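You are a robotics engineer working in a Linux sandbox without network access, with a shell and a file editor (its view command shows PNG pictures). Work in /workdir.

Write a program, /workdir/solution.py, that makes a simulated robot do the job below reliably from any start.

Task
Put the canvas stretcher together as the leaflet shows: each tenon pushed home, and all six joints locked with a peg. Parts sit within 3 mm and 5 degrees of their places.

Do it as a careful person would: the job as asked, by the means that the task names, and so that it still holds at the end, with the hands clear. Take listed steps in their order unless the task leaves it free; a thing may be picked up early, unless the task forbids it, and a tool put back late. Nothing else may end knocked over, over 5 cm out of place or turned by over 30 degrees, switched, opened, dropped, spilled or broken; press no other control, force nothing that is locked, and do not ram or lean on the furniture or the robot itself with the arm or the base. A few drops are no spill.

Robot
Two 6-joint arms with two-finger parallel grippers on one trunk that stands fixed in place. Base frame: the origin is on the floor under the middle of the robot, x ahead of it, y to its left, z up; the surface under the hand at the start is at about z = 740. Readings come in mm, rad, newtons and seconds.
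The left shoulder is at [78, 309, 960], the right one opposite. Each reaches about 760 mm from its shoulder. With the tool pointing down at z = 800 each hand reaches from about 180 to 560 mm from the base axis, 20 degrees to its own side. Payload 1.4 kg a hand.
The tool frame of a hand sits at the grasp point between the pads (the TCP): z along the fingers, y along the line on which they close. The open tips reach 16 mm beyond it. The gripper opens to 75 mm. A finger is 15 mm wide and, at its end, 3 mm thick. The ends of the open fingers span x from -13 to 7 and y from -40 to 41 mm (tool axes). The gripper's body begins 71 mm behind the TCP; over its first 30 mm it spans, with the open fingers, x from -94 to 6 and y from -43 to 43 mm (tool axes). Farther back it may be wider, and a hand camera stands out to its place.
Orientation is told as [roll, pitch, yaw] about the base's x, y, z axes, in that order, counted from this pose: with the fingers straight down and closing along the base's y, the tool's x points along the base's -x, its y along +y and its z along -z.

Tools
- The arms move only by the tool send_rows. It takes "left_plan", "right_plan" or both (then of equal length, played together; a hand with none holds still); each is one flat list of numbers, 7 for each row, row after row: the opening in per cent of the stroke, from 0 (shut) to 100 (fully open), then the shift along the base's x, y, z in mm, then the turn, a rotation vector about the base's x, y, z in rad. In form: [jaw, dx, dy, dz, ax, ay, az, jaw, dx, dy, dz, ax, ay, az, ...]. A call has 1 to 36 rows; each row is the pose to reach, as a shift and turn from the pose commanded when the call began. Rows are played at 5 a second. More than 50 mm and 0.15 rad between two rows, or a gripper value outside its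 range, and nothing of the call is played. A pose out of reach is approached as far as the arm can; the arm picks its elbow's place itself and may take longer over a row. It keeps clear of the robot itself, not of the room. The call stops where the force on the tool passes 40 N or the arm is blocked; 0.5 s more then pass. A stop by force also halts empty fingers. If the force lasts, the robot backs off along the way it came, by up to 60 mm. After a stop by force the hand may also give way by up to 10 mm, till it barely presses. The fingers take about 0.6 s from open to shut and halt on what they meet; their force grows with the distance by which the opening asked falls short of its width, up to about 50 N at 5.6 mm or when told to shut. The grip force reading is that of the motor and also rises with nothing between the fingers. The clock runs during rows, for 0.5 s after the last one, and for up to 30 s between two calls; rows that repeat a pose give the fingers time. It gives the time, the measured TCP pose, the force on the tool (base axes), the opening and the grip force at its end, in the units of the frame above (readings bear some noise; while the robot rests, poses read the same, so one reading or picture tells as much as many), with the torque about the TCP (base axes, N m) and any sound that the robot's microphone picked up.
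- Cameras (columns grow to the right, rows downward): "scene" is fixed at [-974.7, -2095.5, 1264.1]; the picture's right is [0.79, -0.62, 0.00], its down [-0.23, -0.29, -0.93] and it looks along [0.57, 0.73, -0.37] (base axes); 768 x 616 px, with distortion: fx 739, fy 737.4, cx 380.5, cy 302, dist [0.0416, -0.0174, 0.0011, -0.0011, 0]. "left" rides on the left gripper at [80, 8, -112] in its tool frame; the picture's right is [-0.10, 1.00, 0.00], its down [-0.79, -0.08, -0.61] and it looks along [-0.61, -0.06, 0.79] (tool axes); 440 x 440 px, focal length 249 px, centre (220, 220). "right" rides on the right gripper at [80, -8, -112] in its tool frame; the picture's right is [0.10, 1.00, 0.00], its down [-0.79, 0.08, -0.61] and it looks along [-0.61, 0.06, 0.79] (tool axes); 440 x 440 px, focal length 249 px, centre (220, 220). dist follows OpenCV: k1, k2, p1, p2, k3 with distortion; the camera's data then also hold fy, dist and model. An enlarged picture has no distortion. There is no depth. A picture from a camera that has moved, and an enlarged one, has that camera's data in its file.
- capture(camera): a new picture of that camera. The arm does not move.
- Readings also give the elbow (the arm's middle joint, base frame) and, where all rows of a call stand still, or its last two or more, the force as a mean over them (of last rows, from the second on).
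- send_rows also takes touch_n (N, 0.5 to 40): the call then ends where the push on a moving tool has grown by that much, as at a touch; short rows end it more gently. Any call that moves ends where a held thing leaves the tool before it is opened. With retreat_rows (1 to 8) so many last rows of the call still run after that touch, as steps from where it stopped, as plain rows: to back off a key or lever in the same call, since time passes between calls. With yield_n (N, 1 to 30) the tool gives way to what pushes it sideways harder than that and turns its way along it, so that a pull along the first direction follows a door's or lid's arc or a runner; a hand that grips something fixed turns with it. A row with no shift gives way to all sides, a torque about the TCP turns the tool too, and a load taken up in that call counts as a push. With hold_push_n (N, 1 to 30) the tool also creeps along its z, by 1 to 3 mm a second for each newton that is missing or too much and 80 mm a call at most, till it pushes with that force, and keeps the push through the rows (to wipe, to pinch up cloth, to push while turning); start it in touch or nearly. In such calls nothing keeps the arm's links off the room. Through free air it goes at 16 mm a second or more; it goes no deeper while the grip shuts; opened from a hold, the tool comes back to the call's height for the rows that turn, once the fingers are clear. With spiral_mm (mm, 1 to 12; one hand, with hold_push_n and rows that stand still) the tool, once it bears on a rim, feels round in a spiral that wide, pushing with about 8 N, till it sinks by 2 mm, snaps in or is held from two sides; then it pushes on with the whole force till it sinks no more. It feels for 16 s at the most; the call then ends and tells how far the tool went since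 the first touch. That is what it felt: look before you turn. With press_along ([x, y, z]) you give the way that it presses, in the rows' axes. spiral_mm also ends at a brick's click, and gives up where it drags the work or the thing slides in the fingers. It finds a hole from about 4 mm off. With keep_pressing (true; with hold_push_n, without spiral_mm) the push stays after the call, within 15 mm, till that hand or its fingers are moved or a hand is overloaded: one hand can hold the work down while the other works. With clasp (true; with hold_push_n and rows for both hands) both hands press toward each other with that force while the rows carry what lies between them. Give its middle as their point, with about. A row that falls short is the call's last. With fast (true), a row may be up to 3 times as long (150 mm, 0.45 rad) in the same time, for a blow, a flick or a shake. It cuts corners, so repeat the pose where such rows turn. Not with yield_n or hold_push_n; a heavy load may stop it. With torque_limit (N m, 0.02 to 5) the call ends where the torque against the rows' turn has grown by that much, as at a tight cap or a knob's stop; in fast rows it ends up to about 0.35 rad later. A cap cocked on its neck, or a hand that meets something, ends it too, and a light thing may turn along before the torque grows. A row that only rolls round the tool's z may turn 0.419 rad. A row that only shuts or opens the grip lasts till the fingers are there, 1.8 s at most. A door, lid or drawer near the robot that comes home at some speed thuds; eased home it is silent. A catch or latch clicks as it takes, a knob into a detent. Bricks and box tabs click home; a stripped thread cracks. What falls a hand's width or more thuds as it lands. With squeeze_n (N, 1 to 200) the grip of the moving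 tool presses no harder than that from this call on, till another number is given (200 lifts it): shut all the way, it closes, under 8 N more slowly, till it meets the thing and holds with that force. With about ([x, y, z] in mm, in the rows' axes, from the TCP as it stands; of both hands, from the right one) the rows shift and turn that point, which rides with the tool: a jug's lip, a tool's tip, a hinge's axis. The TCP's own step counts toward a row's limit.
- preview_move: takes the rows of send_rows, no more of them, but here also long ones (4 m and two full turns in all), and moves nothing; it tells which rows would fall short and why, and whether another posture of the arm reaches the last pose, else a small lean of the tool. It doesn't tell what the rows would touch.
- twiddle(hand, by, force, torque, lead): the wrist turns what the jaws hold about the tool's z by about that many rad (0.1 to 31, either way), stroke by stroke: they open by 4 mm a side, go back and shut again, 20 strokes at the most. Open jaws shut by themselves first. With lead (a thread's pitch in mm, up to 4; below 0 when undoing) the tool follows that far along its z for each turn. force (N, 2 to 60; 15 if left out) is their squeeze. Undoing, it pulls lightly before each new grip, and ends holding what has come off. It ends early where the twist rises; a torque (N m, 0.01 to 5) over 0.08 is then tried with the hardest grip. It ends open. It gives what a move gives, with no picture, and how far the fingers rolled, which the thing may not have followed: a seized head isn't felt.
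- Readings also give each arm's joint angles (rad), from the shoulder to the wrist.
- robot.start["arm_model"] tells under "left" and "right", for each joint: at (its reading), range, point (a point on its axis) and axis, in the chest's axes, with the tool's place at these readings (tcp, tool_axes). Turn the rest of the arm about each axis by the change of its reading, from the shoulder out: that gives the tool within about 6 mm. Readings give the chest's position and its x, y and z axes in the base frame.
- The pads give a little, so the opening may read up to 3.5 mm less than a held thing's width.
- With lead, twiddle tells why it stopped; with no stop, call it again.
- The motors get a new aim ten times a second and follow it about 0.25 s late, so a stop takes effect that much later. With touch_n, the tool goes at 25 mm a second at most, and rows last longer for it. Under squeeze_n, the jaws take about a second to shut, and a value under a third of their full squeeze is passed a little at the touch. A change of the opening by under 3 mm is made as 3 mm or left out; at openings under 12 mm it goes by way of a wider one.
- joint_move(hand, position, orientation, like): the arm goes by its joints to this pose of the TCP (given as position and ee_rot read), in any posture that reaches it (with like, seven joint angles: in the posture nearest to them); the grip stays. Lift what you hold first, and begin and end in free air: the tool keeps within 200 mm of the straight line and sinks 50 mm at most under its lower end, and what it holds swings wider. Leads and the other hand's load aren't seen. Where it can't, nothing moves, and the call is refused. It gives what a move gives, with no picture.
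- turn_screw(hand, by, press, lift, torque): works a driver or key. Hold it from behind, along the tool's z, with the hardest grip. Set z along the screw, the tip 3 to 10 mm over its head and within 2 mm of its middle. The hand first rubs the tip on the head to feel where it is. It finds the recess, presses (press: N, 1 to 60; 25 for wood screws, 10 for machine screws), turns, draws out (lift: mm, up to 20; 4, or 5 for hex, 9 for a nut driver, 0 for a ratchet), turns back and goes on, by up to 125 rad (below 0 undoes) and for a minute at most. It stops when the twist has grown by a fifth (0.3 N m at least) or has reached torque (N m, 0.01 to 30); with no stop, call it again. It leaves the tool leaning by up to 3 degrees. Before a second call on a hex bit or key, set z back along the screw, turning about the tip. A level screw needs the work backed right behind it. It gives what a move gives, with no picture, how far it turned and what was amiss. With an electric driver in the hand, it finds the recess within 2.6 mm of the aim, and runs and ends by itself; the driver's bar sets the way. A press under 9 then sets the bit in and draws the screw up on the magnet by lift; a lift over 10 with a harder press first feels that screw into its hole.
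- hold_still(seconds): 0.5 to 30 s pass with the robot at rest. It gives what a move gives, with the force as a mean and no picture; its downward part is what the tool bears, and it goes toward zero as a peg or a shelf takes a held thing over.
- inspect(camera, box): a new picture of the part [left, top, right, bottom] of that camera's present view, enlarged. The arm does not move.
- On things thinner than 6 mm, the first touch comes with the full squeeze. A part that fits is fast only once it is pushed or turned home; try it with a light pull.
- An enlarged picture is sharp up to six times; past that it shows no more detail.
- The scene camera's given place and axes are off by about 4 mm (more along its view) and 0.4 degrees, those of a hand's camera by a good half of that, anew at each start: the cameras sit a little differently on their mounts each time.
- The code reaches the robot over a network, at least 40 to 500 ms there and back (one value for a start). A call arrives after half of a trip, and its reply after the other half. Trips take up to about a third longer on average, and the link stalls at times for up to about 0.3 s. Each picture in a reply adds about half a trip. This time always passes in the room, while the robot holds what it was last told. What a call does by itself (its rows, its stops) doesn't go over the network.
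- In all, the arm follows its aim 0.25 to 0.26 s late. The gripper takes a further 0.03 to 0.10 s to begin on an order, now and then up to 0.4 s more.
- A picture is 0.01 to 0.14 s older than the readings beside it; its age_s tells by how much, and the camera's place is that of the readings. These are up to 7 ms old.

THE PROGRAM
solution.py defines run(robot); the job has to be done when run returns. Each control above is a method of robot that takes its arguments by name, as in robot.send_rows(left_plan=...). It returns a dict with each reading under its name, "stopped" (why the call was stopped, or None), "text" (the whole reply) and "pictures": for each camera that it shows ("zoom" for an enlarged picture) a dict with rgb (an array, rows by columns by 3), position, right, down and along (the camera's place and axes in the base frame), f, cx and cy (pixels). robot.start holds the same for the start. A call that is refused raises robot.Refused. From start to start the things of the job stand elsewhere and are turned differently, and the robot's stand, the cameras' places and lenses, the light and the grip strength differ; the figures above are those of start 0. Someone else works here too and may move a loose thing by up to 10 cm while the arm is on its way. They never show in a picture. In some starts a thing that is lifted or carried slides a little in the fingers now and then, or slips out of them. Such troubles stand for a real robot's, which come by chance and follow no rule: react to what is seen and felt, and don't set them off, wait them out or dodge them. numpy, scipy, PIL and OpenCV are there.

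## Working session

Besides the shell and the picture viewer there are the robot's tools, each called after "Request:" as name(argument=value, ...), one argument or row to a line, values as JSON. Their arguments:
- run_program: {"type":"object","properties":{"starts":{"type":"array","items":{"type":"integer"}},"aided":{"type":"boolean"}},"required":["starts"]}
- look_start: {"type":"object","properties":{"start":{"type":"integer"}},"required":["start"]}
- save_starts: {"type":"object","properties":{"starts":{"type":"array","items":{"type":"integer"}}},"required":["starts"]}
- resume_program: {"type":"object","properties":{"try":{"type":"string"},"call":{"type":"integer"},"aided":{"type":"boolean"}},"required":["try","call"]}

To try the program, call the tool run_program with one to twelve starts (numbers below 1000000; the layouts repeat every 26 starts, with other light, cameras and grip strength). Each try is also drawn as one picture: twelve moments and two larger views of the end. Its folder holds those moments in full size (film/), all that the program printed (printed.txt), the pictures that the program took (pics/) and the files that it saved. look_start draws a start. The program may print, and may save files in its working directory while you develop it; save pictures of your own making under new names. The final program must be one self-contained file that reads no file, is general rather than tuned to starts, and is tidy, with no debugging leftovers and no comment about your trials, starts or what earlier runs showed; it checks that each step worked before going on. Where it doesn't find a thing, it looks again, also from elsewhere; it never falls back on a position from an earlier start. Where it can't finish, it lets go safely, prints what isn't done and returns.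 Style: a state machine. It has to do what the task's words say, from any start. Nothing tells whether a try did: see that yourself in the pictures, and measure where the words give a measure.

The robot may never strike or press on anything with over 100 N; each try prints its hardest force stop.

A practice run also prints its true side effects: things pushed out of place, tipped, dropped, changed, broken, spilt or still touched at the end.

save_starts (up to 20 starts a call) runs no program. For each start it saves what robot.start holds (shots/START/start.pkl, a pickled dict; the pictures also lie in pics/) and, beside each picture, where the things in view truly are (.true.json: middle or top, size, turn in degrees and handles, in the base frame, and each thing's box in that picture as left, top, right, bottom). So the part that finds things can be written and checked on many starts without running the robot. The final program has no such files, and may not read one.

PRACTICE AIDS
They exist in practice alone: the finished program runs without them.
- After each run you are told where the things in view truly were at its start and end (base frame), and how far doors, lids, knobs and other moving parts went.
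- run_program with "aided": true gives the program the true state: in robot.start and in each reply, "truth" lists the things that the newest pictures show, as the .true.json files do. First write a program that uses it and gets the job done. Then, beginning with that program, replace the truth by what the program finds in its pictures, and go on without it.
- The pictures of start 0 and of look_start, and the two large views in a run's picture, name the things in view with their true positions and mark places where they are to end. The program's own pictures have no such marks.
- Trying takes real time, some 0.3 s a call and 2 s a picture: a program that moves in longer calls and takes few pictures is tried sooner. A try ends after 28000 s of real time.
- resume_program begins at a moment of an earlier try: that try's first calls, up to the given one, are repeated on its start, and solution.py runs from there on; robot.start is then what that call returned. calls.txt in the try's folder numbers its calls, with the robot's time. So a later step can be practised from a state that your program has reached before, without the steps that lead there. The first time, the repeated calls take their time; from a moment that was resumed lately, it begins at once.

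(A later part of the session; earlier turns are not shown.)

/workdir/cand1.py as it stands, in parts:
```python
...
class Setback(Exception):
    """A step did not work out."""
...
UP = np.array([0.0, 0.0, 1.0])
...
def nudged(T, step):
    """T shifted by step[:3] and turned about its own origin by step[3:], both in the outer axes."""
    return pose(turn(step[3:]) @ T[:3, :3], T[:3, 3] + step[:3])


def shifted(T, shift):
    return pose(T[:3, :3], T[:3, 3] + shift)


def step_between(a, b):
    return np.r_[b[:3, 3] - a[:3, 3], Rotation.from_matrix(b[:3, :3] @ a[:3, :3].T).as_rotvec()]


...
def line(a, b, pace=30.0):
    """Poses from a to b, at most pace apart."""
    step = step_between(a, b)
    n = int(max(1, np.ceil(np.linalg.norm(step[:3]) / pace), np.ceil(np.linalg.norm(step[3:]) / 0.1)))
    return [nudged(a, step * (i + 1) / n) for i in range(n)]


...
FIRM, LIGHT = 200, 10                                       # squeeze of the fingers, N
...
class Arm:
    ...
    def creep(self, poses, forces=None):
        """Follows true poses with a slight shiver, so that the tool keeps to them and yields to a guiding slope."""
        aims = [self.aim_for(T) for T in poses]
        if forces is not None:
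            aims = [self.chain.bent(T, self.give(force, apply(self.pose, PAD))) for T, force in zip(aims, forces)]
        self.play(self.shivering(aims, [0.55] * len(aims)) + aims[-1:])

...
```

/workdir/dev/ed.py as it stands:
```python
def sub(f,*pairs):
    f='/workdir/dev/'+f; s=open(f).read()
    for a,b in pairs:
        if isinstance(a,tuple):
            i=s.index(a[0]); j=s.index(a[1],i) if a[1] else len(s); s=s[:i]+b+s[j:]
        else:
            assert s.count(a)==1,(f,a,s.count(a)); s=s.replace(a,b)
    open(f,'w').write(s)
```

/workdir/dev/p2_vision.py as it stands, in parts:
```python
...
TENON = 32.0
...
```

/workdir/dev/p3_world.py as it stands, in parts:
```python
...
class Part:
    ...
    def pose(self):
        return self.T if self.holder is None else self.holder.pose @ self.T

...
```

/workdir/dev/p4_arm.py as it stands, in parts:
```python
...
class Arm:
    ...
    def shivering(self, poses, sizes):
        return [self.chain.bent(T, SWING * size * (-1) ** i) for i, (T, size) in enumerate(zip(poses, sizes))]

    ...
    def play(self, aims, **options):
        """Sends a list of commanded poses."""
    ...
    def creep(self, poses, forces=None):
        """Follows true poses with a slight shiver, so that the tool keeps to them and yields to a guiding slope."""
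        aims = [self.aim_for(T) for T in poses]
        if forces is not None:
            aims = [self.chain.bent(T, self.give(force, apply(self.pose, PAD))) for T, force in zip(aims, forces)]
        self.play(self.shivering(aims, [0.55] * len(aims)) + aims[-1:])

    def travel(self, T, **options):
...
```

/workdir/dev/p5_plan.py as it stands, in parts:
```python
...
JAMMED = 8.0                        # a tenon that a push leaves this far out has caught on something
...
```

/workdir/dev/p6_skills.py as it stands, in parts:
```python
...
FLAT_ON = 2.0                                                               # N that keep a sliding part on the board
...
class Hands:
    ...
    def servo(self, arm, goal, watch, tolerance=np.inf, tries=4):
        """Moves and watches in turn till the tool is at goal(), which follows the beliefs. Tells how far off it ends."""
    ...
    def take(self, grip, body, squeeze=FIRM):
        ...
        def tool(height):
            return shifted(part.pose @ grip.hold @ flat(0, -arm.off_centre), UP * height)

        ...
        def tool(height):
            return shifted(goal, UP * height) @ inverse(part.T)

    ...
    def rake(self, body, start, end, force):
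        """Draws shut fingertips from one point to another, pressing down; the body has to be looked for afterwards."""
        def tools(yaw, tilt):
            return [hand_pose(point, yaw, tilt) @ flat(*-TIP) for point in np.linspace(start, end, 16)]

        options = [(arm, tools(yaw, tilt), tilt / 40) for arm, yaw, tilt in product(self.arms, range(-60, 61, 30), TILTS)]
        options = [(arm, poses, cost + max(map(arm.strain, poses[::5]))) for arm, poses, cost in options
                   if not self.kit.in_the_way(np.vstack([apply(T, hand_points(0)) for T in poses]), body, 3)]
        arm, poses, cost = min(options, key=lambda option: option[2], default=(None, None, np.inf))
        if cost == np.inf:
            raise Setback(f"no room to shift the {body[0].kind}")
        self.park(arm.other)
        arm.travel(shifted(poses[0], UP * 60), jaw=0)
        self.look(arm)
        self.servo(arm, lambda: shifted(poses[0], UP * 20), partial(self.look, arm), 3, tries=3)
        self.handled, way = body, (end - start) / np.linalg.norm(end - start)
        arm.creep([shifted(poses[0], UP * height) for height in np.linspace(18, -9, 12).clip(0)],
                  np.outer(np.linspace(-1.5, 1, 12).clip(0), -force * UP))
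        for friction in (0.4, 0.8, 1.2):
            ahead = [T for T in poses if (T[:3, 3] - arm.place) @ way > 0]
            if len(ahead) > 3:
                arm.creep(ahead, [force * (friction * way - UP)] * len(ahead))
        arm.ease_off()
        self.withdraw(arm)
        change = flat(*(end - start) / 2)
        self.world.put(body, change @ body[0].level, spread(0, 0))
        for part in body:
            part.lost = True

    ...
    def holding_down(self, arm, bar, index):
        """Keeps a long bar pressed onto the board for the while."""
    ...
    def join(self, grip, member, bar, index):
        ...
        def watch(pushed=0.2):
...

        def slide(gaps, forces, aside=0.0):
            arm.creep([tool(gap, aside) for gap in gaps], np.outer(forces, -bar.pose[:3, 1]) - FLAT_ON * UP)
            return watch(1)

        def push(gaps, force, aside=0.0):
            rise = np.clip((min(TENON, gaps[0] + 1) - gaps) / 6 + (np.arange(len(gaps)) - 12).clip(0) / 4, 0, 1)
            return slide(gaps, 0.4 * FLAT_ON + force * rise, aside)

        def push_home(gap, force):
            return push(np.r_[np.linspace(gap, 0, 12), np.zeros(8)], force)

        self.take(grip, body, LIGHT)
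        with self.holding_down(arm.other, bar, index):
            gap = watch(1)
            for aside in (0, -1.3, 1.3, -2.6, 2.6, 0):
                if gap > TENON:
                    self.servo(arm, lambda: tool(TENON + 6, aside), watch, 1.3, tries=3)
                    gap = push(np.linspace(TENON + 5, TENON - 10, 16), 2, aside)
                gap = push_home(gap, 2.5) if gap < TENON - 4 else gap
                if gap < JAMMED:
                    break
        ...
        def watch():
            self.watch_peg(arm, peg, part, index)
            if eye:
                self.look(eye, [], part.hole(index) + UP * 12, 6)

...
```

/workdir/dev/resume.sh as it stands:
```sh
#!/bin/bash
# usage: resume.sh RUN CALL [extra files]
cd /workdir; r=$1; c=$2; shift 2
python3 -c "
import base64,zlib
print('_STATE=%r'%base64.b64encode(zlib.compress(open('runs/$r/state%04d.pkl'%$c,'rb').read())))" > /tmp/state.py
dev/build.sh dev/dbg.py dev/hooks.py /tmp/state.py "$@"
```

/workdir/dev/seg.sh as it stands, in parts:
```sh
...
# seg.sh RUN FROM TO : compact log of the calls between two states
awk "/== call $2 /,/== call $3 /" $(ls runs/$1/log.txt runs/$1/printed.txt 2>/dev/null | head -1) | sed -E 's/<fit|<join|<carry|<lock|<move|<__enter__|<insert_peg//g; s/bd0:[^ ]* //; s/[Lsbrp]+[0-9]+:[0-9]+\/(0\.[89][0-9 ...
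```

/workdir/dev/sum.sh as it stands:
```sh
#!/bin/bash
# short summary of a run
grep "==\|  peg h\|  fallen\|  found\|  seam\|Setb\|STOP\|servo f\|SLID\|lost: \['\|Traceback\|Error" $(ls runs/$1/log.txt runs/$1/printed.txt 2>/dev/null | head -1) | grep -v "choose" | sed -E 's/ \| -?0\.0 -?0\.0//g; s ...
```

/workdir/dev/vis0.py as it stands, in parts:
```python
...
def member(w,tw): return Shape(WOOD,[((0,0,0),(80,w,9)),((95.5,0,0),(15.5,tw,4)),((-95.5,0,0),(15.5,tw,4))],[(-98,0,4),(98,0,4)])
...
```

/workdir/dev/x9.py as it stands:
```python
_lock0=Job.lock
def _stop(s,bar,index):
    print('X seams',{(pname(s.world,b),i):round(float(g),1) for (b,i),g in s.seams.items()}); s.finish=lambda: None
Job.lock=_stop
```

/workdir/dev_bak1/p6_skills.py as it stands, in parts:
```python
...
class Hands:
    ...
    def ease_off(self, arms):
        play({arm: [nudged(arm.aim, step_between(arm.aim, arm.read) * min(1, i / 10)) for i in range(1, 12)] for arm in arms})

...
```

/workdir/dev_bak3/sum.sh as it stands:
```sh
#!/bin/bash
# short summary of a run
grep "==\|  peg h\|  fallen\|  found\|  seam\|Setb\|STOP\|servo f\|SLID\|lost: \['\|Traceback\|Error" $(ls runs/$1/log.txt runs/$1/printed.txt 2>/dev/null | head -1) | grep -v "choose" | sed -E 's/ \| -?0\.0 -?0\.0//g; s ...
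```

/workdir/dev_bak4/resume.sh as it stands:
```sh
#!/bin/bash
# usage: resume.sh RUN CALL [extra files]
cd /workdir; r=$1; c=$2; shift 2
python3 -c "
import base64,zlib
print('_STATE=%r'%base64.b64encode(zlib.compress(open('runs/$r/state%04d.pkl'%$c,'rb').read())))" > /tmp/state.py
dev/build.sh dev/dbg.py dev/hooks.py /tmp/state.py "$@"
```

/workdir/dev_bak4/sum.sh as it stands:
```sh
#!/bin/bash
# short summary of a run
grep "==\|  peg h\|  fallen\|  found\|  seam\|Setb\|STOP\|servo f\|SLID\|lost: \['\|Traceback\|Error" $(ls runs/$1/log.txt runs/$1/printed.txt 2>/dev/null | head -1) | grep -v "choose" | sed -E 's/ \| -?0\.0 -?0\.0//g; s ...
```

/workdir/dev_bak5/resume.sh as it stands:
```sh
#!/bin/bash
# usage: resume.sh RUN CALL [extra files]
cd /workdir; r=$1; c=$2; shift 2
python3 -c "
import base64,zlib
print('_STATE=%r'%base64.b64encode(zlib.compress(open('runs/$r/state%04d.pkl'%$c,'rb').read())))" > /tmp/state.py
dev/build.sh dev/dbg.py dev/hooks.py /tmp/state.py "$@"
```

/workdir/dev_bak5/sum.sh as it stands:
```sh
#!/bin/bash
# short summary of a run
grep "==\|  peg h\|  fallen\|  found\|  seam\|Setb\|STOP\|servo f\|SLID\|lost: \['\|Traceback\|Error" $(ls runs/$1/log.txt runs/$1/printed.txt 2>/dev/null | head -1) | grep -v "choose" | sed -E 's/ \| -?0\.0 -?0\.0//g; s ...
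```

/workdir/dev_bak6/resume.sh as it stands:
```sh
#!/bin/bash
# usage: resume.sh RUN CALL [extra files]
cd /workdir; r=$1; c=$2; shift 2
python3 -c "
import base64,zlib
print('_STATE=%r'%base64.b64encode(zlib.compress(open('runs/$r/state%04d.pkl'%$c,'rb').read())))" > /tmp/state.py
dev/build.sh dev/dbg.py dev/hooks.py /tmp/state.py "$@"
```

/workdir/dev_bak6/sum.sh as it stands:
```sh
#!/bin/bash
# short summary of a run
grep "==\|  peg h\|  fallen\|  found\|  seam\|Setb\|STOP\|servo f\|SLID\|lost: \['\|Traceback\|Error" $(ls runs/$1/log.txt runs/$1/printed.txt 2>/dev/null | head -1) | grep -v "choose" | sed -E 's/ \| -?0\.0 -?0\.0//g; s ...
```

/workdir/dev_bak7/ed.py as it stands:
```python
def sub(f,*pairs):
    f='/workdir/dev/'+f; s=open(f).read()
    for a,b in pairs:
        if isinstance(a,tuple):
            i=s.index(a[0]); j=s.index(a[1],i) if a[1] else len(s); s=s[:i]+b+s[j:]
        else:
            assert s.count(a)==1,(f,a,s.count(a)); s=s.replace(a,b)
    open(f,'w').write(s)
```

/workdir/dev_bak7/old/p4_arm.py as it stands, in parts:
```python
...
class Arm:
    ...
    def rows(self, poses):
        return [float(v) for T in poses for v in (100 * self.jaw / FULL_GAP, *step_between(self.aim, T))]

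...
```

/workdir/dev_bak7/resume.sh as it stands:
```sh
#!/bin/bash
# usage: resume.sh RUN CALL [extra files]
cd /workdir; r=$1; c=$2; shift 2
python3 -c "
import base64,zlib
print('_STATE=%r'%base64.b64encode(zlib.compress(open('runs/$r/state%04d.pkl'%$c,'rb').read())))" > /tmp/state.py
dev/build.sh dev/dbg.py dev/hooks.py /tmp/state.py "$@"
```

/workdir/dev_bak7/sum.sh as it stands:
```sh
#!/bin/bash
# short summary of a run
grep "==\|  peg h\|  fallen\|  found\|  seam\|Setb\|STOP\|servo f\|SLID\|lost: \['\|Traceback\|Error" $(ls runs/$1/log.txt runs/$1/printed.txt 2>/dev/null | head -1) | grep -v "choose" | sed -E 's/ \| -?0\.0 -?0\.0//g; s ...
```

View /tmp/m.png

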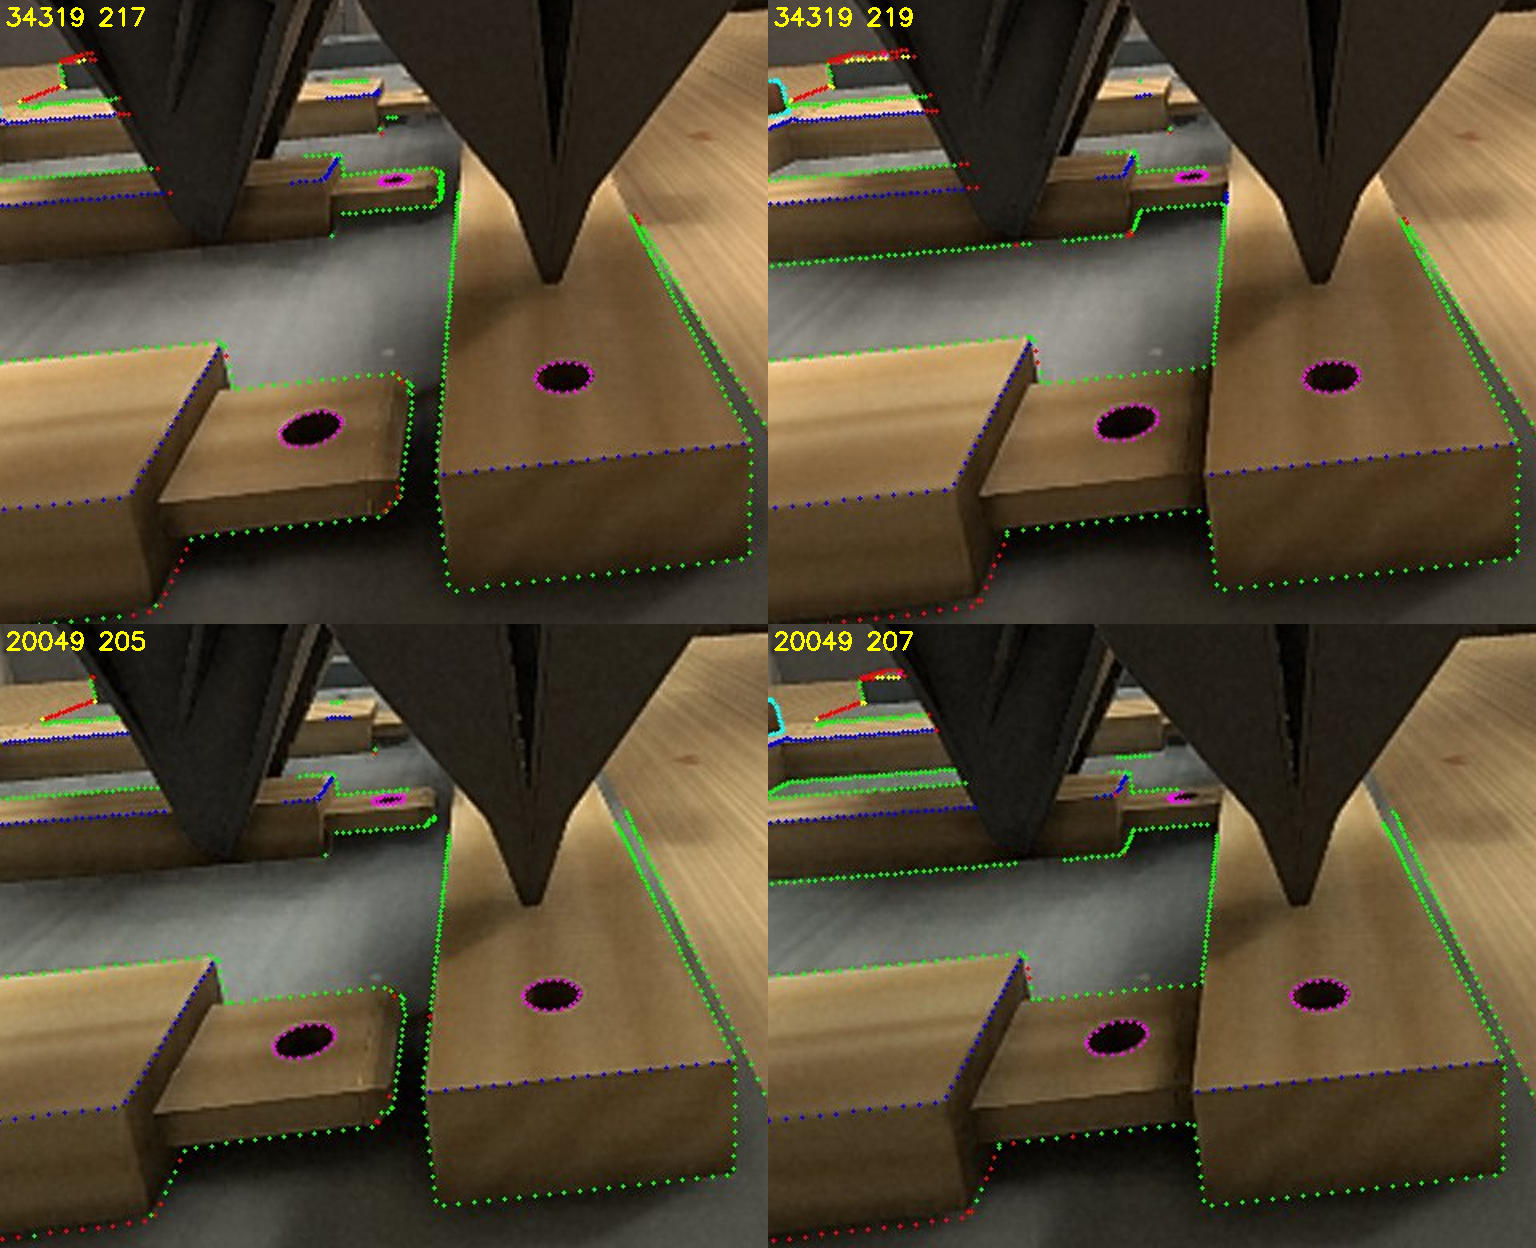

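```bash
cd /workdir && python3 - <<'E'
import sys; sys.path.insert(0,'dev')
from ed import sub
sub('p4_arm.py',
 ("        self.play(self.shivering(aims, [0.55] * len(aims)) + aims[-1:])\n",
  "        rows = self.shivering(aims, [0.55] * len(aims))\n        self.play(line(self.aim, rows[0]) + rows[1:] + aims[-1:])\n"))
E
cat > dev/x10.py <<'E'
_seat0=seat; _cr=Arm.creep; _n10=[0]
def _creep(s,poses,forces=None):
    if forces is not None and len(poses)==16 and _n10[0]<2:
        _n10[0]+=1; poses=[shifted(T,(0,(7,-7)[_n10[0]-1],0)) for T in poses]
    return _cr(s,poses,forces)
Arm.creep=_creep
E
dev/resume.sh 047_start31007 480 dev/x9.py dev/x10.py
```

```text
(no output)
```

Request:
resume_program(
  try="047_start31007",
  call=480,
)

```text
start 31007: the program ran to its end; ended at 1135 s after 79 calls; force stops 0; side effects: none; picture: runs/053_start31007/film.png
truly, at the start (base frame, mm): long stretcher bar middle [450.0, 40.0, 761.0], turned -92.0 degrees; long stretcher bar middle [573.0, 291.0, 761.0], turned 178.0 degrees; short stretcher bar middle [558.0, -189.0, 761.0], turned -92.0 degrees; short stretcher bar middle [555.0, -274.0, 761.0], turned -92.0 degrees; narrow cross brace middle [576.0, 381.0, 761.0], turned -92.0 degrees; locking peg middle [428.0, -350.0, 768.0], turned -92.0 degrees; locking peg middle [478.0, -351.0, 768.0], turned -92.0 degrees; locking peg middle [528.0, -353.0, 768.0], turned -92.0 degrees; locking peg middle [578.0, -355.0, 768.0], turned -92.0 degrees; locking peg middle [628.0, -356.0, 768.0], turned -92.0 degrees; locking peg middle [677.0, -358.0, 768.0], turned -92.0 degrees
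truly, at the end (base frame, mm): long stretcher bar middle [633.0, -4.0, 761.0], turned 88.0 degrees; long stretcher bar middle [432.0, 5.0, 761.0], turned -93.0 degrees; short stretcher bar middle [528.0, -129.0, 761.0], turned -92.0 degrees; short stretcher bar middle [538.0, 130.0, 761.0], turned 88.0 degrees; narrow cross brace middle [532.0, 0.0, 761.0], turned 88.0 degrees; locking peg middle [626.0, -133.0, 768.0], turned 122.0 degrees; locking peg middle [478.0, -351.0, 768.0], turned -92.0 degrees; locking peg middle [630.0, -4.0, 768.0], turned 76.0 degrees; locking peg middle [577.0, -355.0, 768.0], turned -92.0 degrees; locking peg middle [627.0, -356.0, 768.0], turned -92.0 degrees; locking peg middle [636.0, 126.0, 768.0], turned 76.0 degrees; stretcher work board middle [565.0, 36.0, 755.0], turned -92.0 degrees; stretcher leaflet middle [870.0, 60.0, 873.0], turned -90.0 degrees
559 X seams {('L2', 1): 0.1, ('L2', 2): 1.0, ('L2', 0): 0.1}
```

```bash
cd /workdir && d=$(ls -d runs/*_start31007 | tail -1); echo $d; cut -c1-170 $d/log.txt | grep "R watch\|  seam \|servo\|Setb" | sed -E 's/bd0:[^ ]* //' | head -60; dev/resume.sh 047_start31007 540 dev/x9.py
```

```text
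runs/053_start31007
  218 R watch<join<fit L2:95/0.94(30/1.0) br5:55/0.99(23/1.0) rel [-0.9 144.1 0.1 | -0.1 -0.1 89.8] F [-0.7 -0.4 -0.4]
  220 R watch<join L2:91/1.00(29/1.0) br5:53/0.99(21/1.0) rel [-0.0 137.3 0.6 | -0.0 0.5 90.2] F [-1.3 -0.7  0.2]
  222 R watch<join L2:99/1.00(29/1.0) br5:50/1.00(20/1.0) rel [-1.2 138.4 -0.5 | 0.3 -0.1 90.1] F [1.2 2.4 1.1]
  224 R watch<join L2:99/1.00(29/1.0) br5:49/1.00(20/1.0) rel [-0.5 138.4 -0.5 | 0.0 -0.0 90.1] F [-4.5 -3.4  0.6]
  226 R watch<slide<push<join L2:114/0.75(26/0.7) br5:41/1.00(19/1.0) rel [-5.0 131.4 0.2 | 0.4 -0.1 89.9] F [ 7.9  2.6 -0.6]
  228 R watch<slide<join<fit L2:89/1.00(29/1.0) br5:46/1.00(19/1.0) rel [-0.9 139.8 -0.2 | 0.1 -0.1 90.1] F [-2.2 -2.1  0.4]
  230 R watch<join L2:89/1.00(28/1.0) br5:45/0.99(19/1.0) rel [-1.0 136.9 -0.1 | 0.4 -0.1 90.2] F [ 1.7  2.2 -0.7]
  232 R watch<join L2:98/1.00(28/1.0) br5:45/1.00(19/1.0) rel [0.7 137.3 0.3 | -0.1 0.2 90.5] F [-1.1 -0.9 -0.3]
  234 R watch<join L2:99/0.99(29/1.0) br5:46/1.00(19/1.0) rel [1.0 137.9 -0.2 | 0.0 -0.0 90.1] F [-0.1 -0.6  0.1]
  236 R watch<slide<push<join L2:116/0.98(25/1.0) br5:40/0.97(19/0.9) rel [4.5 130.9 0.2 | 0.8 0.0 90.8] F [ 2.5  0.1 -0.1]
  238 R watch<slide<join<fit L2:87/1.00(29/1.0) br5:46/0.99(21/1.0) rel [2.2 140.7 -0.1 | -0.0 0.0 89.2] F [-2.1 -1.7  0.7]
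  240 R watch<join L2:97/0.97(29/1.0) br5:44/1.00(20/1.0) rel [0.4 138.2 0.5 | -0.0 0.2 89.8] F [1.5 1.5 0.4]
  242 R watch<join L2:97/0.99(28/1.0) br5:47/1.00(20/1.0) rel [-1.2 137.8 0.4 | 0.2 0.1 90.1] F [-1.4 -2.  -0.2]
  244 R watch<slide<push<join L2:148/0.89(22/1.0) br5:15/1.00(1/1.0) rel [-1.0 123.0 -0.3 | -0.0 -0.1 90.5] F [-0.4 -1.7  3.7]
  246 R watch<slide<push<push_home L2:167/0.83(15/1.0) rel [-0.6 100.5 -0.1 | -0.1 0.1 90.4] F [3.8 0.7 2.2]
     seam 0.1 believed 1.2
     seam 1.0 believed 1.7
     seam 0.1 believed 0.4
```

Request:
resume_program(
  try="047_start31007",
  call=540,
)

```text
start 31007: the program ran to its end; ended at 1215 s after 57 calls; force stops 0; side effects: none; picture: runs/054_start31007/film.png
truly, at the start (base frame, mm): long stretcher bar middle [450.0, 40.0, 761.0], turned -92.0 degrees; long stretcher bar middle [573.0, 291.0, 761.0], turned 178.0 degrees; short stretcher bar middle [558.0, -189.0, 761.0], turned -92.0 degrees; short stretcher bar middle [555.0, -274.0, 761.0], turned -92.0 degrees; narrow cross brace middle [576.0, 381.0, 761.0], turned -92.0 degrees; locking peg middle [428.0, -350.0, 768.0], turned -92.0 degrees; locking peg middle [478.0, -351.0, 768.0], turned -92.0 degrees; locking peg middle [528.0, -353.0, 768.0], turned -92.0 degrees; locking peg middle [578.0, -355.0, 768.0], turned -92.0 degrees; locking peg middle [628.0, -356.0, 768.0], turned -92.0 degrees; locking peg middle [677.0, -358.0, 768.0], turned -92.0 degrees
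truly, at the end (base frame, mm): long stretcher bar middle [612.0, -26.0, 761.0], turned 81.0 degrees; long stretcher bar middle [413.0, 6.0, 761.0], turned -100.0 degrees; short stretcher bar middle [492.0, -138.0, 761.0], turned -99.0 degrees; short stretcher bar middle [534.0, 118.0, 761.0], turned 81.0 degrees; narrow cross brace middle [512.0, -10.0, 761.0], turned 81.0 degrees; locking peg middle [589.0, -154.0, 768.0], turned 115.0 degrees; locking peg middle [477.0, -351.0, 768.0], turned -92.0 degrees; locking peg middle [609.0, -26.0, 768.0], turned 92.0 degrees; locking peg middle [577.0, -355.0, 768.0], turned -92.0 degrees; locking peg middle [627.0, -356.0, 768.0], turned -92.0 degrees; locking peg middle [631.0, 102.0, 768.0], turned 69.0 degrees; stretcher work board middle [565.0, 36.0, 755.0], turned -92.0 degrees; stretcher leaflet middle [870.0, 60.0, 873.0], turned -90.0 degrees
597 X seams {('L2', 1): 0.0, ('L2', 2): 1.0, ('L2', 0): 0.2}
```

```bash
cd /workdir && d=$(ls -d runs/*_start31007 | tail -1); echo $d; cut -c1-170 $d/log.txt | grep "R watch\|  seam \|servo\|Setb" | sed -E 's/bd0:[^ ]* //' | head -60
```

```text
runs/054_start31007
  248 R watch<join<fit L2:133/0.99(23/1.0) br5:41/0.99(9/1.0) rel [4.6 121.9 -0.2 | -0.1 -0.1 87.4] F [-0.4  0.5  0.4]
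  250 R watch<slide<push<push_home L2:151/0.99(22/1.0) br5:29/0.53(1/0.4) rel [3.7 117.7 -0.2 | 0.3 -0.2 88.2] F [ 5.5 -0.9  1.3]
  252 R watch<slide<join<fit L2:128/0.99(23/1.0) br5:49/0.99(11/0.9) rel [4.5 122.5 1.0 | 0.1 -0.4 87.5] F [-3.2  0.3  2.5]
  254 R watch<slide<push<push_home L2:148/0.99(22/1.0) br5:40/0.97(7/1.0) rel [4.6 121.4 -0.6 | 0.1 -0.0 87.6] F [ 3.3 -1.4  0.8]
  256 R watch<slide<join<fit L2:103/0.92(29/1.0) br5:63/0.97(22/0.9) rel [-0.4 139.7 0.1 | 0.1 -0.5 91.2] F [0.4 0.9 0.9]
  258 R watch<join L2:105/1.00(29/1.0) br5:62/0.99(21/1.0) rel [-1.0 137.3 -0.3 | -0.3 0.1 90.1] F [1.4 1.1 0. ]
  260 R watch<slide<push<join L2:141/0.99(22/1.0) br5:35/0.98(8/0.9) rel [-1.3 121.5 -0.2 | 0.1 -0.1 90.5] F [3.2 1.8 1.8]
  262 R watch<slide<push<push_home L2:167/0.93(17/1.0) br5:10/0.94(0/0.0) rel [-0.6 99.9 -0.4 | -0.1 -0.1 90.3] F [ 2.1 -0.4  1.3]
     seam 0.0 believed 1.0
     seam 1.0 believed 1.7
     seam 0.2 believed 0.2
```

```bash
cd /workdir && python3 - <<'E'
import sys; sys.path.insert(0,'dev')
from ed import sub
sub('p6_skills.py',
 (('''        self.take(grip, body, LIGHT)
''','''            else:
                arm.ease_off()
                raise Setback(f"the {member.kind} does not go'''),'''        def enter(aside):
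            self.servo(arm, lambda: tool(TENON + 6, aside), watch, 1.3, tries=3)
            gap = push(np.linspace(TENON + 5, TENON - 10, 16), 2, aside)
            return push_home(gap, 2.5) if gap < TENON - 4 else gap

        def draw_back(gap):
            arm.sag = np.zeros(6)
            return slide(np.linspace(min(gap, TENON), TENON + 6, 14), [-3.5] * 14)

        self.take(grip, body, LIGHT)
        with self.holding_down(arm.other, bar, index):
            gap = watch(1)
            gap = push_home(gap, 2.5) if gap < JAMMED else gap
            for aside in (0, -1.3, 1.3, -2.6, 2.6, 0):
                gap = enter(aside) if gap > TENON else gap
                if gap < JAMMED:
                    break
                gap = draw_back(gap)
'''))
E
dev/resume.sh 047_start31007 540 dev/x9.py
```

```text
(no output)
```

Request:
resume_program(
  try="047_start31007",
  call=540,
)

```text
start 31007: the program ran to its end; ended at 1176 s after 39 calls; force stops 0; side effects: none; picture: runs/055_start31007/film.png
truly, at the start (base frame, mm): long stretcher bar middle [450.0, 40.0, 761.0], turned -92.0 degrees; long stretcher bar middle [573.0, 291.0, 761.0], turned 178.0 degrees; short stretcher bar middle [558.0, -189.0, 761.0], turned -92.0 degrees; short stretcher bar middle [555.0, -274.0, 761.0], turned -92.0 degrees; narrow cross brace middle [576.0, 381.0, 761.0], turned -92.0 degrees; locking peg middle [428.0, -350.0, 768.0], turned -92.0 degrees; locking peg middle [478.0, -351.0, 768.0], turned -92.0 degrees; locking peg middle [528.0, -353.0, 768.0], turned -92.0 degrees; locking peg middle [578.0, -355.0, 768.0], turned -92.0 degrees; locking peg middle [628.0, -356.0, 768.0], turned -92.0 degrees; locking peg middle [677.0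, -358.0, 768.0], turned -92.0 degrees
truly, at the end (base frame, mm): long stretcher bar middle [664.0, -9.0, 761.0], turned 86.0 degrees; long stretcher bar middle [437.0, 1.0, 761.0], turned -92.0 degrees; short stretcher bar middle [555.0, -134.0, 761.0], turned -92.0 degrees; short stretcher bar middle [571.0, 126.0, 761.0], turned 87.0 degrees; narrow cross brace middle [564.0, -4.0, 761.0], turned 88.0 degrees; locking peg middle [653.0, -138.0, 768.0], turned 120.0 degrees; locking peg middle [478.0, -351.0, 768.0], turned -92.0 degrees; locking peg middle [661.0, -8.0, 768.0], turned 99.0 degrees; locking peg middle [578.0, -355.0, 768.0], turned -92.0 degrees; locking peg middle [628.0, -356.0, 768.0], turned -92.0 degrees; locking peg middle [669.0, 121.0, 768.0], turned 76.0 degrees; stretcher work board middle [565.0, 36.0, 755.0], turned -92.0 degrees; stretcher leaflet middle [870.0, 60.0, 873.0], turned -90.0 degrees; small cup painting middle [565.0, -130.0, 420.0], turned -90.0 degrees; ledge peg middle [481.0, -30.0, 371.0], turned -90.0 degrees; easel upright middle [555.0, 430.0, 480.0], turned -90.0 degrees
574 Setback: right hand out of reach, approached as far as the arm can: row 3 (row 
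579 Not done: 3 joints have no peg pressed home, and 3 of them are not kno
```

```bash
cd /workdir && d=$(ls -d runs/*_start31007 | tail -1); echo $d; cut -c1-170 $d/log.txt | grep "R watch\|  seam \|servo\|Setb" | sed -E 's/bd0:[^ ]* //' | head -60; grep "servo failed" runs/052_start36527/log.txt | cut -c1-120; dev/sum.sh 052_start36527 110 | head -60
```

```text
runs/055_start31007
  248 R watch<join<fit L2:136/0.99(23/1.0) br5:41/1.00(9/1.0) rel [4.6 121.9 -0.3 | -0.1 -0.1 87.4] F [0.2 0.5 0.1]
  250 R watch<slide<draw_back<join L2:106/0.93(24/1.0) br5:49/1.00(13/1.0) rel [4.8 123.9 -0.6 | -0.3 0.0 87.5] F [1.9 4.5 2.7]
  252 R watch<slide<draw_back<join L2:99/1.00(25/1.0) br5:58/1.00(14/1.0) rel [5.0 124.6 -0.7 | 0.1 0.1 87.3] F [2.4 3.9 1.1]
  254 R watch<slide<draw_back<join L2:100/0.99(25/1.0) br5:61/0.99(16/1.0) rel [5.0 124.8 -0.7 | 0.2 0.1 87.2] F [0.1 2.8 3.4]
  256 R watch<slide<draw_back<join L2:100/0.94(24/0.8) br5:63/0.99(17/1.0) rel [4.9 123.9 3.0 | 0.2 -0.5 87.5] F [-2.2  2.6  3.8]
Setback: right hand out of reach, approached as far as the arm can: row 3 (row 3: the arm can't take that pose from this posture; short by 8.0 mm and 0.017 rad)
        servo failed [-0.1   1.25 -0.77] [ 0.2   0.02 -0.03] sag [ 0.34 -0.74 -1.5 ]
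        servo failed [ 1.27 -0.75  0.29] [-0.1  -0.04 -0.15] sag [0.47 0.44 0.16]
        servo failed [-0.28  0.68  1.23] [ 0.22  0.1  -0.07] sag [0.45 0.25 0.01]
        servo failed [2.73 0.16 2.18] [-0.07 -0.17 -0.19] sag [0. 0. 0.]
        servo failed [ 0.62 -0.81 -0.9 ] [ 0.03 -0.16 -0.21] sag [ 0.63 -2.06 -0.48]
        servo failed [-0.59 -0.41 -1.79] [-0.01  0.02 -0.03] sag [-0.19  1.02  0.4 ]
        servo failed [0.44 2.36 3.11] [ 0.28 -0.22  0.27] sag [0.4  0.47 1.31]
        servo failed [0.45 0.33 2.78] [ 0.23  0.03 -0.05] sag [0.23 0.67 2.25]
0 t 0 survey
     found bd0 [558 61 752 0] 163 01
     found s3 [563 -248 0] 73 07
     found L1 [448 59 -89] 85 09
     found s4 [564 -164 0] 122 08
     found br5 [568 402 -0] 69 03
     found L2 [571 308 179] 119 08
14 t 53 lay L1[455 54 -90] [443 -0 -90]
14 t 53 move s4+0[567 -171 -0] right o-0 t34 f180 -> [529 14 89]
36 t 100 lay L1[454 54 -90] [443 -0 -90]
36 t 100 move L1+0[454 54 -90] left o0 t22 f180 -> [443 -0 -90]
   STOP stopped in row 4 (left hand): the held thing left the tool; the commanded pose is now the measured one
Setback: stopped in row 4 (left hand): the held thing left the tool; the commanded pose is now the measured on
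46 t 126 recover
47 t 128 seek L1+0[450 53 -90]
     found L1 [448 57 -90] 180 03
49 t 134 lay L1[448 57 -90] [443 -0 -90]
49 t 134 move L1+0[448 57 -90] left o-0 t22 f180 -> [443 -0 -90]
68 t 173 lay s4[528 15 89] [589 127 -0]
68 t 173 move s4+0[528 15 89] left o0 t34 f-0 -> [589 127 179]
87 t 209 fit s4[585 126 179] L1[444 -1 -90] 0
121 t 279 check_seam L1[444 -1 -90] 0
     seam 0 believed 0
125 t 287 lay s3[568 -257 -0] [586 -133 -0]
125 t 287 move s3+0[568 -257 -0] right o0 t22 f180 -> [586 -133 -0]
145 t 327 fit s3[587 -135 -0] L1[444 -1 -90] 2
185 t 406 check_seam L1[444 0 -90] 2
     seam 0 believed 0
189 t 415 lay br5[575 396 -0] [588 -2 -0]
189 t 415 move br5+0[575 396 -0] left o-0 t40 f180 -> [588 -2 -0]
209 t 457 fit br5[586 -1 -1] L1[444 -0 -90] 1
        servo failed [-0   15 -07] [ 0   02 -03] sag [ 04 -04 -1 ]
252 t 547 check_seam L1[444 -1 -90] 1
     seam 0 believed 0
256 t 554 check_seam L1[444 -1 -90] 2
     seam 0 believed 1
259 t 558 check_seam L1[444 -1 -91] 0
     seam 0 believed 0
263 t 567 lock L1[444 -1 -91] 2
        servo failed [ 17 -05  09] [-0  -04 -05] sag [07 04 06]
310 t 658 check_peg L1[442 -1 -91] 2
     found bd0 [571 52 752 -0] 96 07
     peg height 0
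314 t 667 lock L1[443 -1 -91] 1
        servo failed [-08  08  13] [ 02  0  -07] sag [05 05 01]
363 t 762 check_peg L1[443 -2 -91] 1
     peg height -0
367 t 771 lock L1[443 -2 -91] 0
399 t 837 check_peg L1[442 -3 -91] 0
     peg height -0
403 t 850 lay br5[541 -6 -1] [587 -2 179]
403 t 850 move br5+6[541 -6 -1] left o-42 t34 f180 -> [528 -27 -90]
424 t 894 lay br5[529 -29 -91] [587 -2 179]
424 t 894 move br5+6[529 -29 -91] right o-12 t40 f-0 -> [587 -2 179]
446 t 944 lay L2[572 306 179] [444 -3 -89]
446 t 944 move L2+0[572 306 179] left o-0 t22 f-0 -> [534 332 89]
        servo failed [23 06 28] [-07 -07 -09] sag [0. 0. 0.]
472 t 1004 lay L2[534 331 89] [442 -1 -89]
472 t 1004 move L2+0[534 331 89] left o-15 t22 f180 -> [442 -1 -89]
492 t 1051 fit br5[586 -0 -179] L2[441 -3 -89] 1
```

```bash
cd /workdir && python3 - <<'E'
import sys; sys.path.insert(0,'dev')
from ed import sub
sub('p6_skills.py',
 (('''        def slide(gaps, forces, aside=0.0):
''','''        def push_home(gap, force):'''),'''        def push(gaps, force, aside=0.0):
            rise = np.clip((min(TENON, gaps[0] + 1) - gaps) / 6 + (np.arange(len(gaps)) - 12).clip(0) / 4, 0, 1)
            forces = np.outer(0.4 * FLAT_ON + force * rise, -bar.pose[:3, 1]) - FLAT_ON * UP
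            arm.creep([tool(gap, aside) for gap in gaps], forces)
            return watch(1)

'''),
 (('''        def draw_back(gap):
''','''        self.take(grip, body, LIGHT)
'''),'''        def draw_back(gap):
            """Pulls, and turns against any skew meanwhile, since that wedges tenons like a drawer."""
            skew, arm.sag = step_between(tool(gap), arm.pose), np.zeros(6)
            poses = [nudged(tool(back), -1.5 * skew) for back in np.linspace(gap, TENON + 6, 14)]
            arm.creep(poses, [2 * bar.pose[:3, 1]] * 14)
            return watch(1)

'''),
 ("                gap = draw_back(gap)\n","                gap = draw_back(gap) if gap < TENON + 3 else gap\n"))
E
cat >> dev/x9.py <<'E'
def _tweak(job): job.setbacks=0
E
dev/resume.sh 047_start31007 540 dev/x9.py
```

```text
(no output)
```

Request:
resume_program(
  try="047_start31007",
  call=540,
)

```text
start 31007: the program ran to its end; ended at 1207 s after 54 calls; force stops 0; side effects: none; picture: runs/056_start31007/film.png
truly, at the start (base frame, mm): long stretcher bar middle [450.0, 40.0, 761.0], turned -92.0 degrees; long stretcher bar middle [573.0, 291.0, 761.0], turned 178.0 degrees; short stretcher bar middle [558.0, -189.0, 761.0], turned -92.0 degrees; short stretcher bar middle [555.0, -274.0, 761.0], turned -92.0 degrees; narrow cross brace middle [576.0, 381.0, 761.0], turned -92.0 degrees; locking peg middle [428.0, -350.0, 768.0], turned -92.0 degrees; locking peg middle [478.0, -351.0, 768.0], turned -92.0 degrees; locking peg middle [528.0, -353.0, 768.0], turned -92.0 degrees; locking peg middle [578.0, -355.0, 768.0], turned -92.0 degrees; locking peg middle [628.0, -356.0, 768.0], turned -92.0 degrees; locking peg middle [677.0, -358.0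, 768.0], turned -92.0 degrees
truly, at the end (base frame, mm): long stretcher bar middle [613.0, -27.0, 761.0], turned 80.0 degrees; long stretcher bar middle [414.0, 6.0, 761.0], turned -99.0 degrees; short stretcher bar middle [492.0, -139.0, 761.0], turned -100.0 degrees; short stretcher bar middle [536.0, 117.0, 761.0], turned 80.0 degrees; narrow cross brace middle [513.0, -11.0, 761.0], turned 80.0 degrees; locking peg middle [589.0, -155.0, 768.0], turned 115.0 degrees; locking peg middle [477.0, -351.0, 768.0], turned -92.0 degrees; locking peg middle [610.0, -27.0, 768.0], turned 92.0 degrees; locking peg middle [577.0, -355.0, 768.0], turned -92.0 degrees; locking peg middle [627.0, -356.0, 768.0], turned -92.0 degrees; locking peg middle [633.0, 101.0, 768.0], turned 69.0 degrees; stretcher work board middle [565.0, 36.0, 755.0], turned -92.0 degrees; stretcher leaflet middle [870.0, 60.0, 873.0], turned -90.0 degrees
594 X seams {('L2', 1): 0.0, ('L2', 2): 0.2, ('L2', 0): 0.5}
```

```bash
cd /workdir && d=$(ls -d runs/*_start31007 | tail -1); echo $d; cut -c1-170 $d/log.txt | grep "R watch\|  seam \|servo\|Setb" | sed -E 's/bd0:[^ ]* //' | head -60
```

```text
runs/056_start31007
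  248 R watch<join<fit L2:137/0.99(23/1.0) br5:41/1.00(9/1.0) rel [4.6 121.9 -0.4 | -0.1 -0.0 87.5] F [-0.7 -0.2  0.8]
  250 R watch<draw_back<join<fit L2:89/1.00(17/1.0) br5:66/0.99(23/1.0) rel [-5.9 143.5 -0.2 | 0.3 -0.0 92.9] F [ 4.5  3.8 -0.6]
  252 R watch<enter L2:105/1.00(29/1.0) br5:64/0.99(21/1.0) rel [-1.3 137.8 0.2 | 0.1 0.2 90.4] F [-2.  -1.8  0.3]
  254 R watch<enter L2:104/0.92(29/1.0) br5:63/0.97(23/0.9) rel [-0.6 138.4 0.6 | 0.3 0.3 90.5] F [0.3 0.7 0. ]
  256 R watch<enter L2:104/1.00(29/1.0) br5:63/0.99(21/1.0) rel [-0.3 138.1 -0.1 | 0.2 0.0 90.3] F [-1.3 -0.3 -0.5]
        servo failed [-0.37 -1.3  -0.64] [-0.18 -0.01 -0.26] sag [-0.25 -2.67 -1.15]
  258 R watch<push<enter<join L2:137/0.99(23/1.0) br5:36/0.99(8/1.0) rel [1.3 121.6 -0.1 | 0.4 -0.1 89.5] F [7.9 4.5 1.4]
  260 R watch<push<push_home<enter L2:168/0.93(17/1.0) br5:11/0.95(0/0.0) rel [0.5 99.9 -0.4 | -0.1 -0.2 90.0] F [8.5 2.5 1.7]
     seam 0.0 believed 1.3
     seam 0.2 believed 0.9
     seam 0.5 believed 1.1
```

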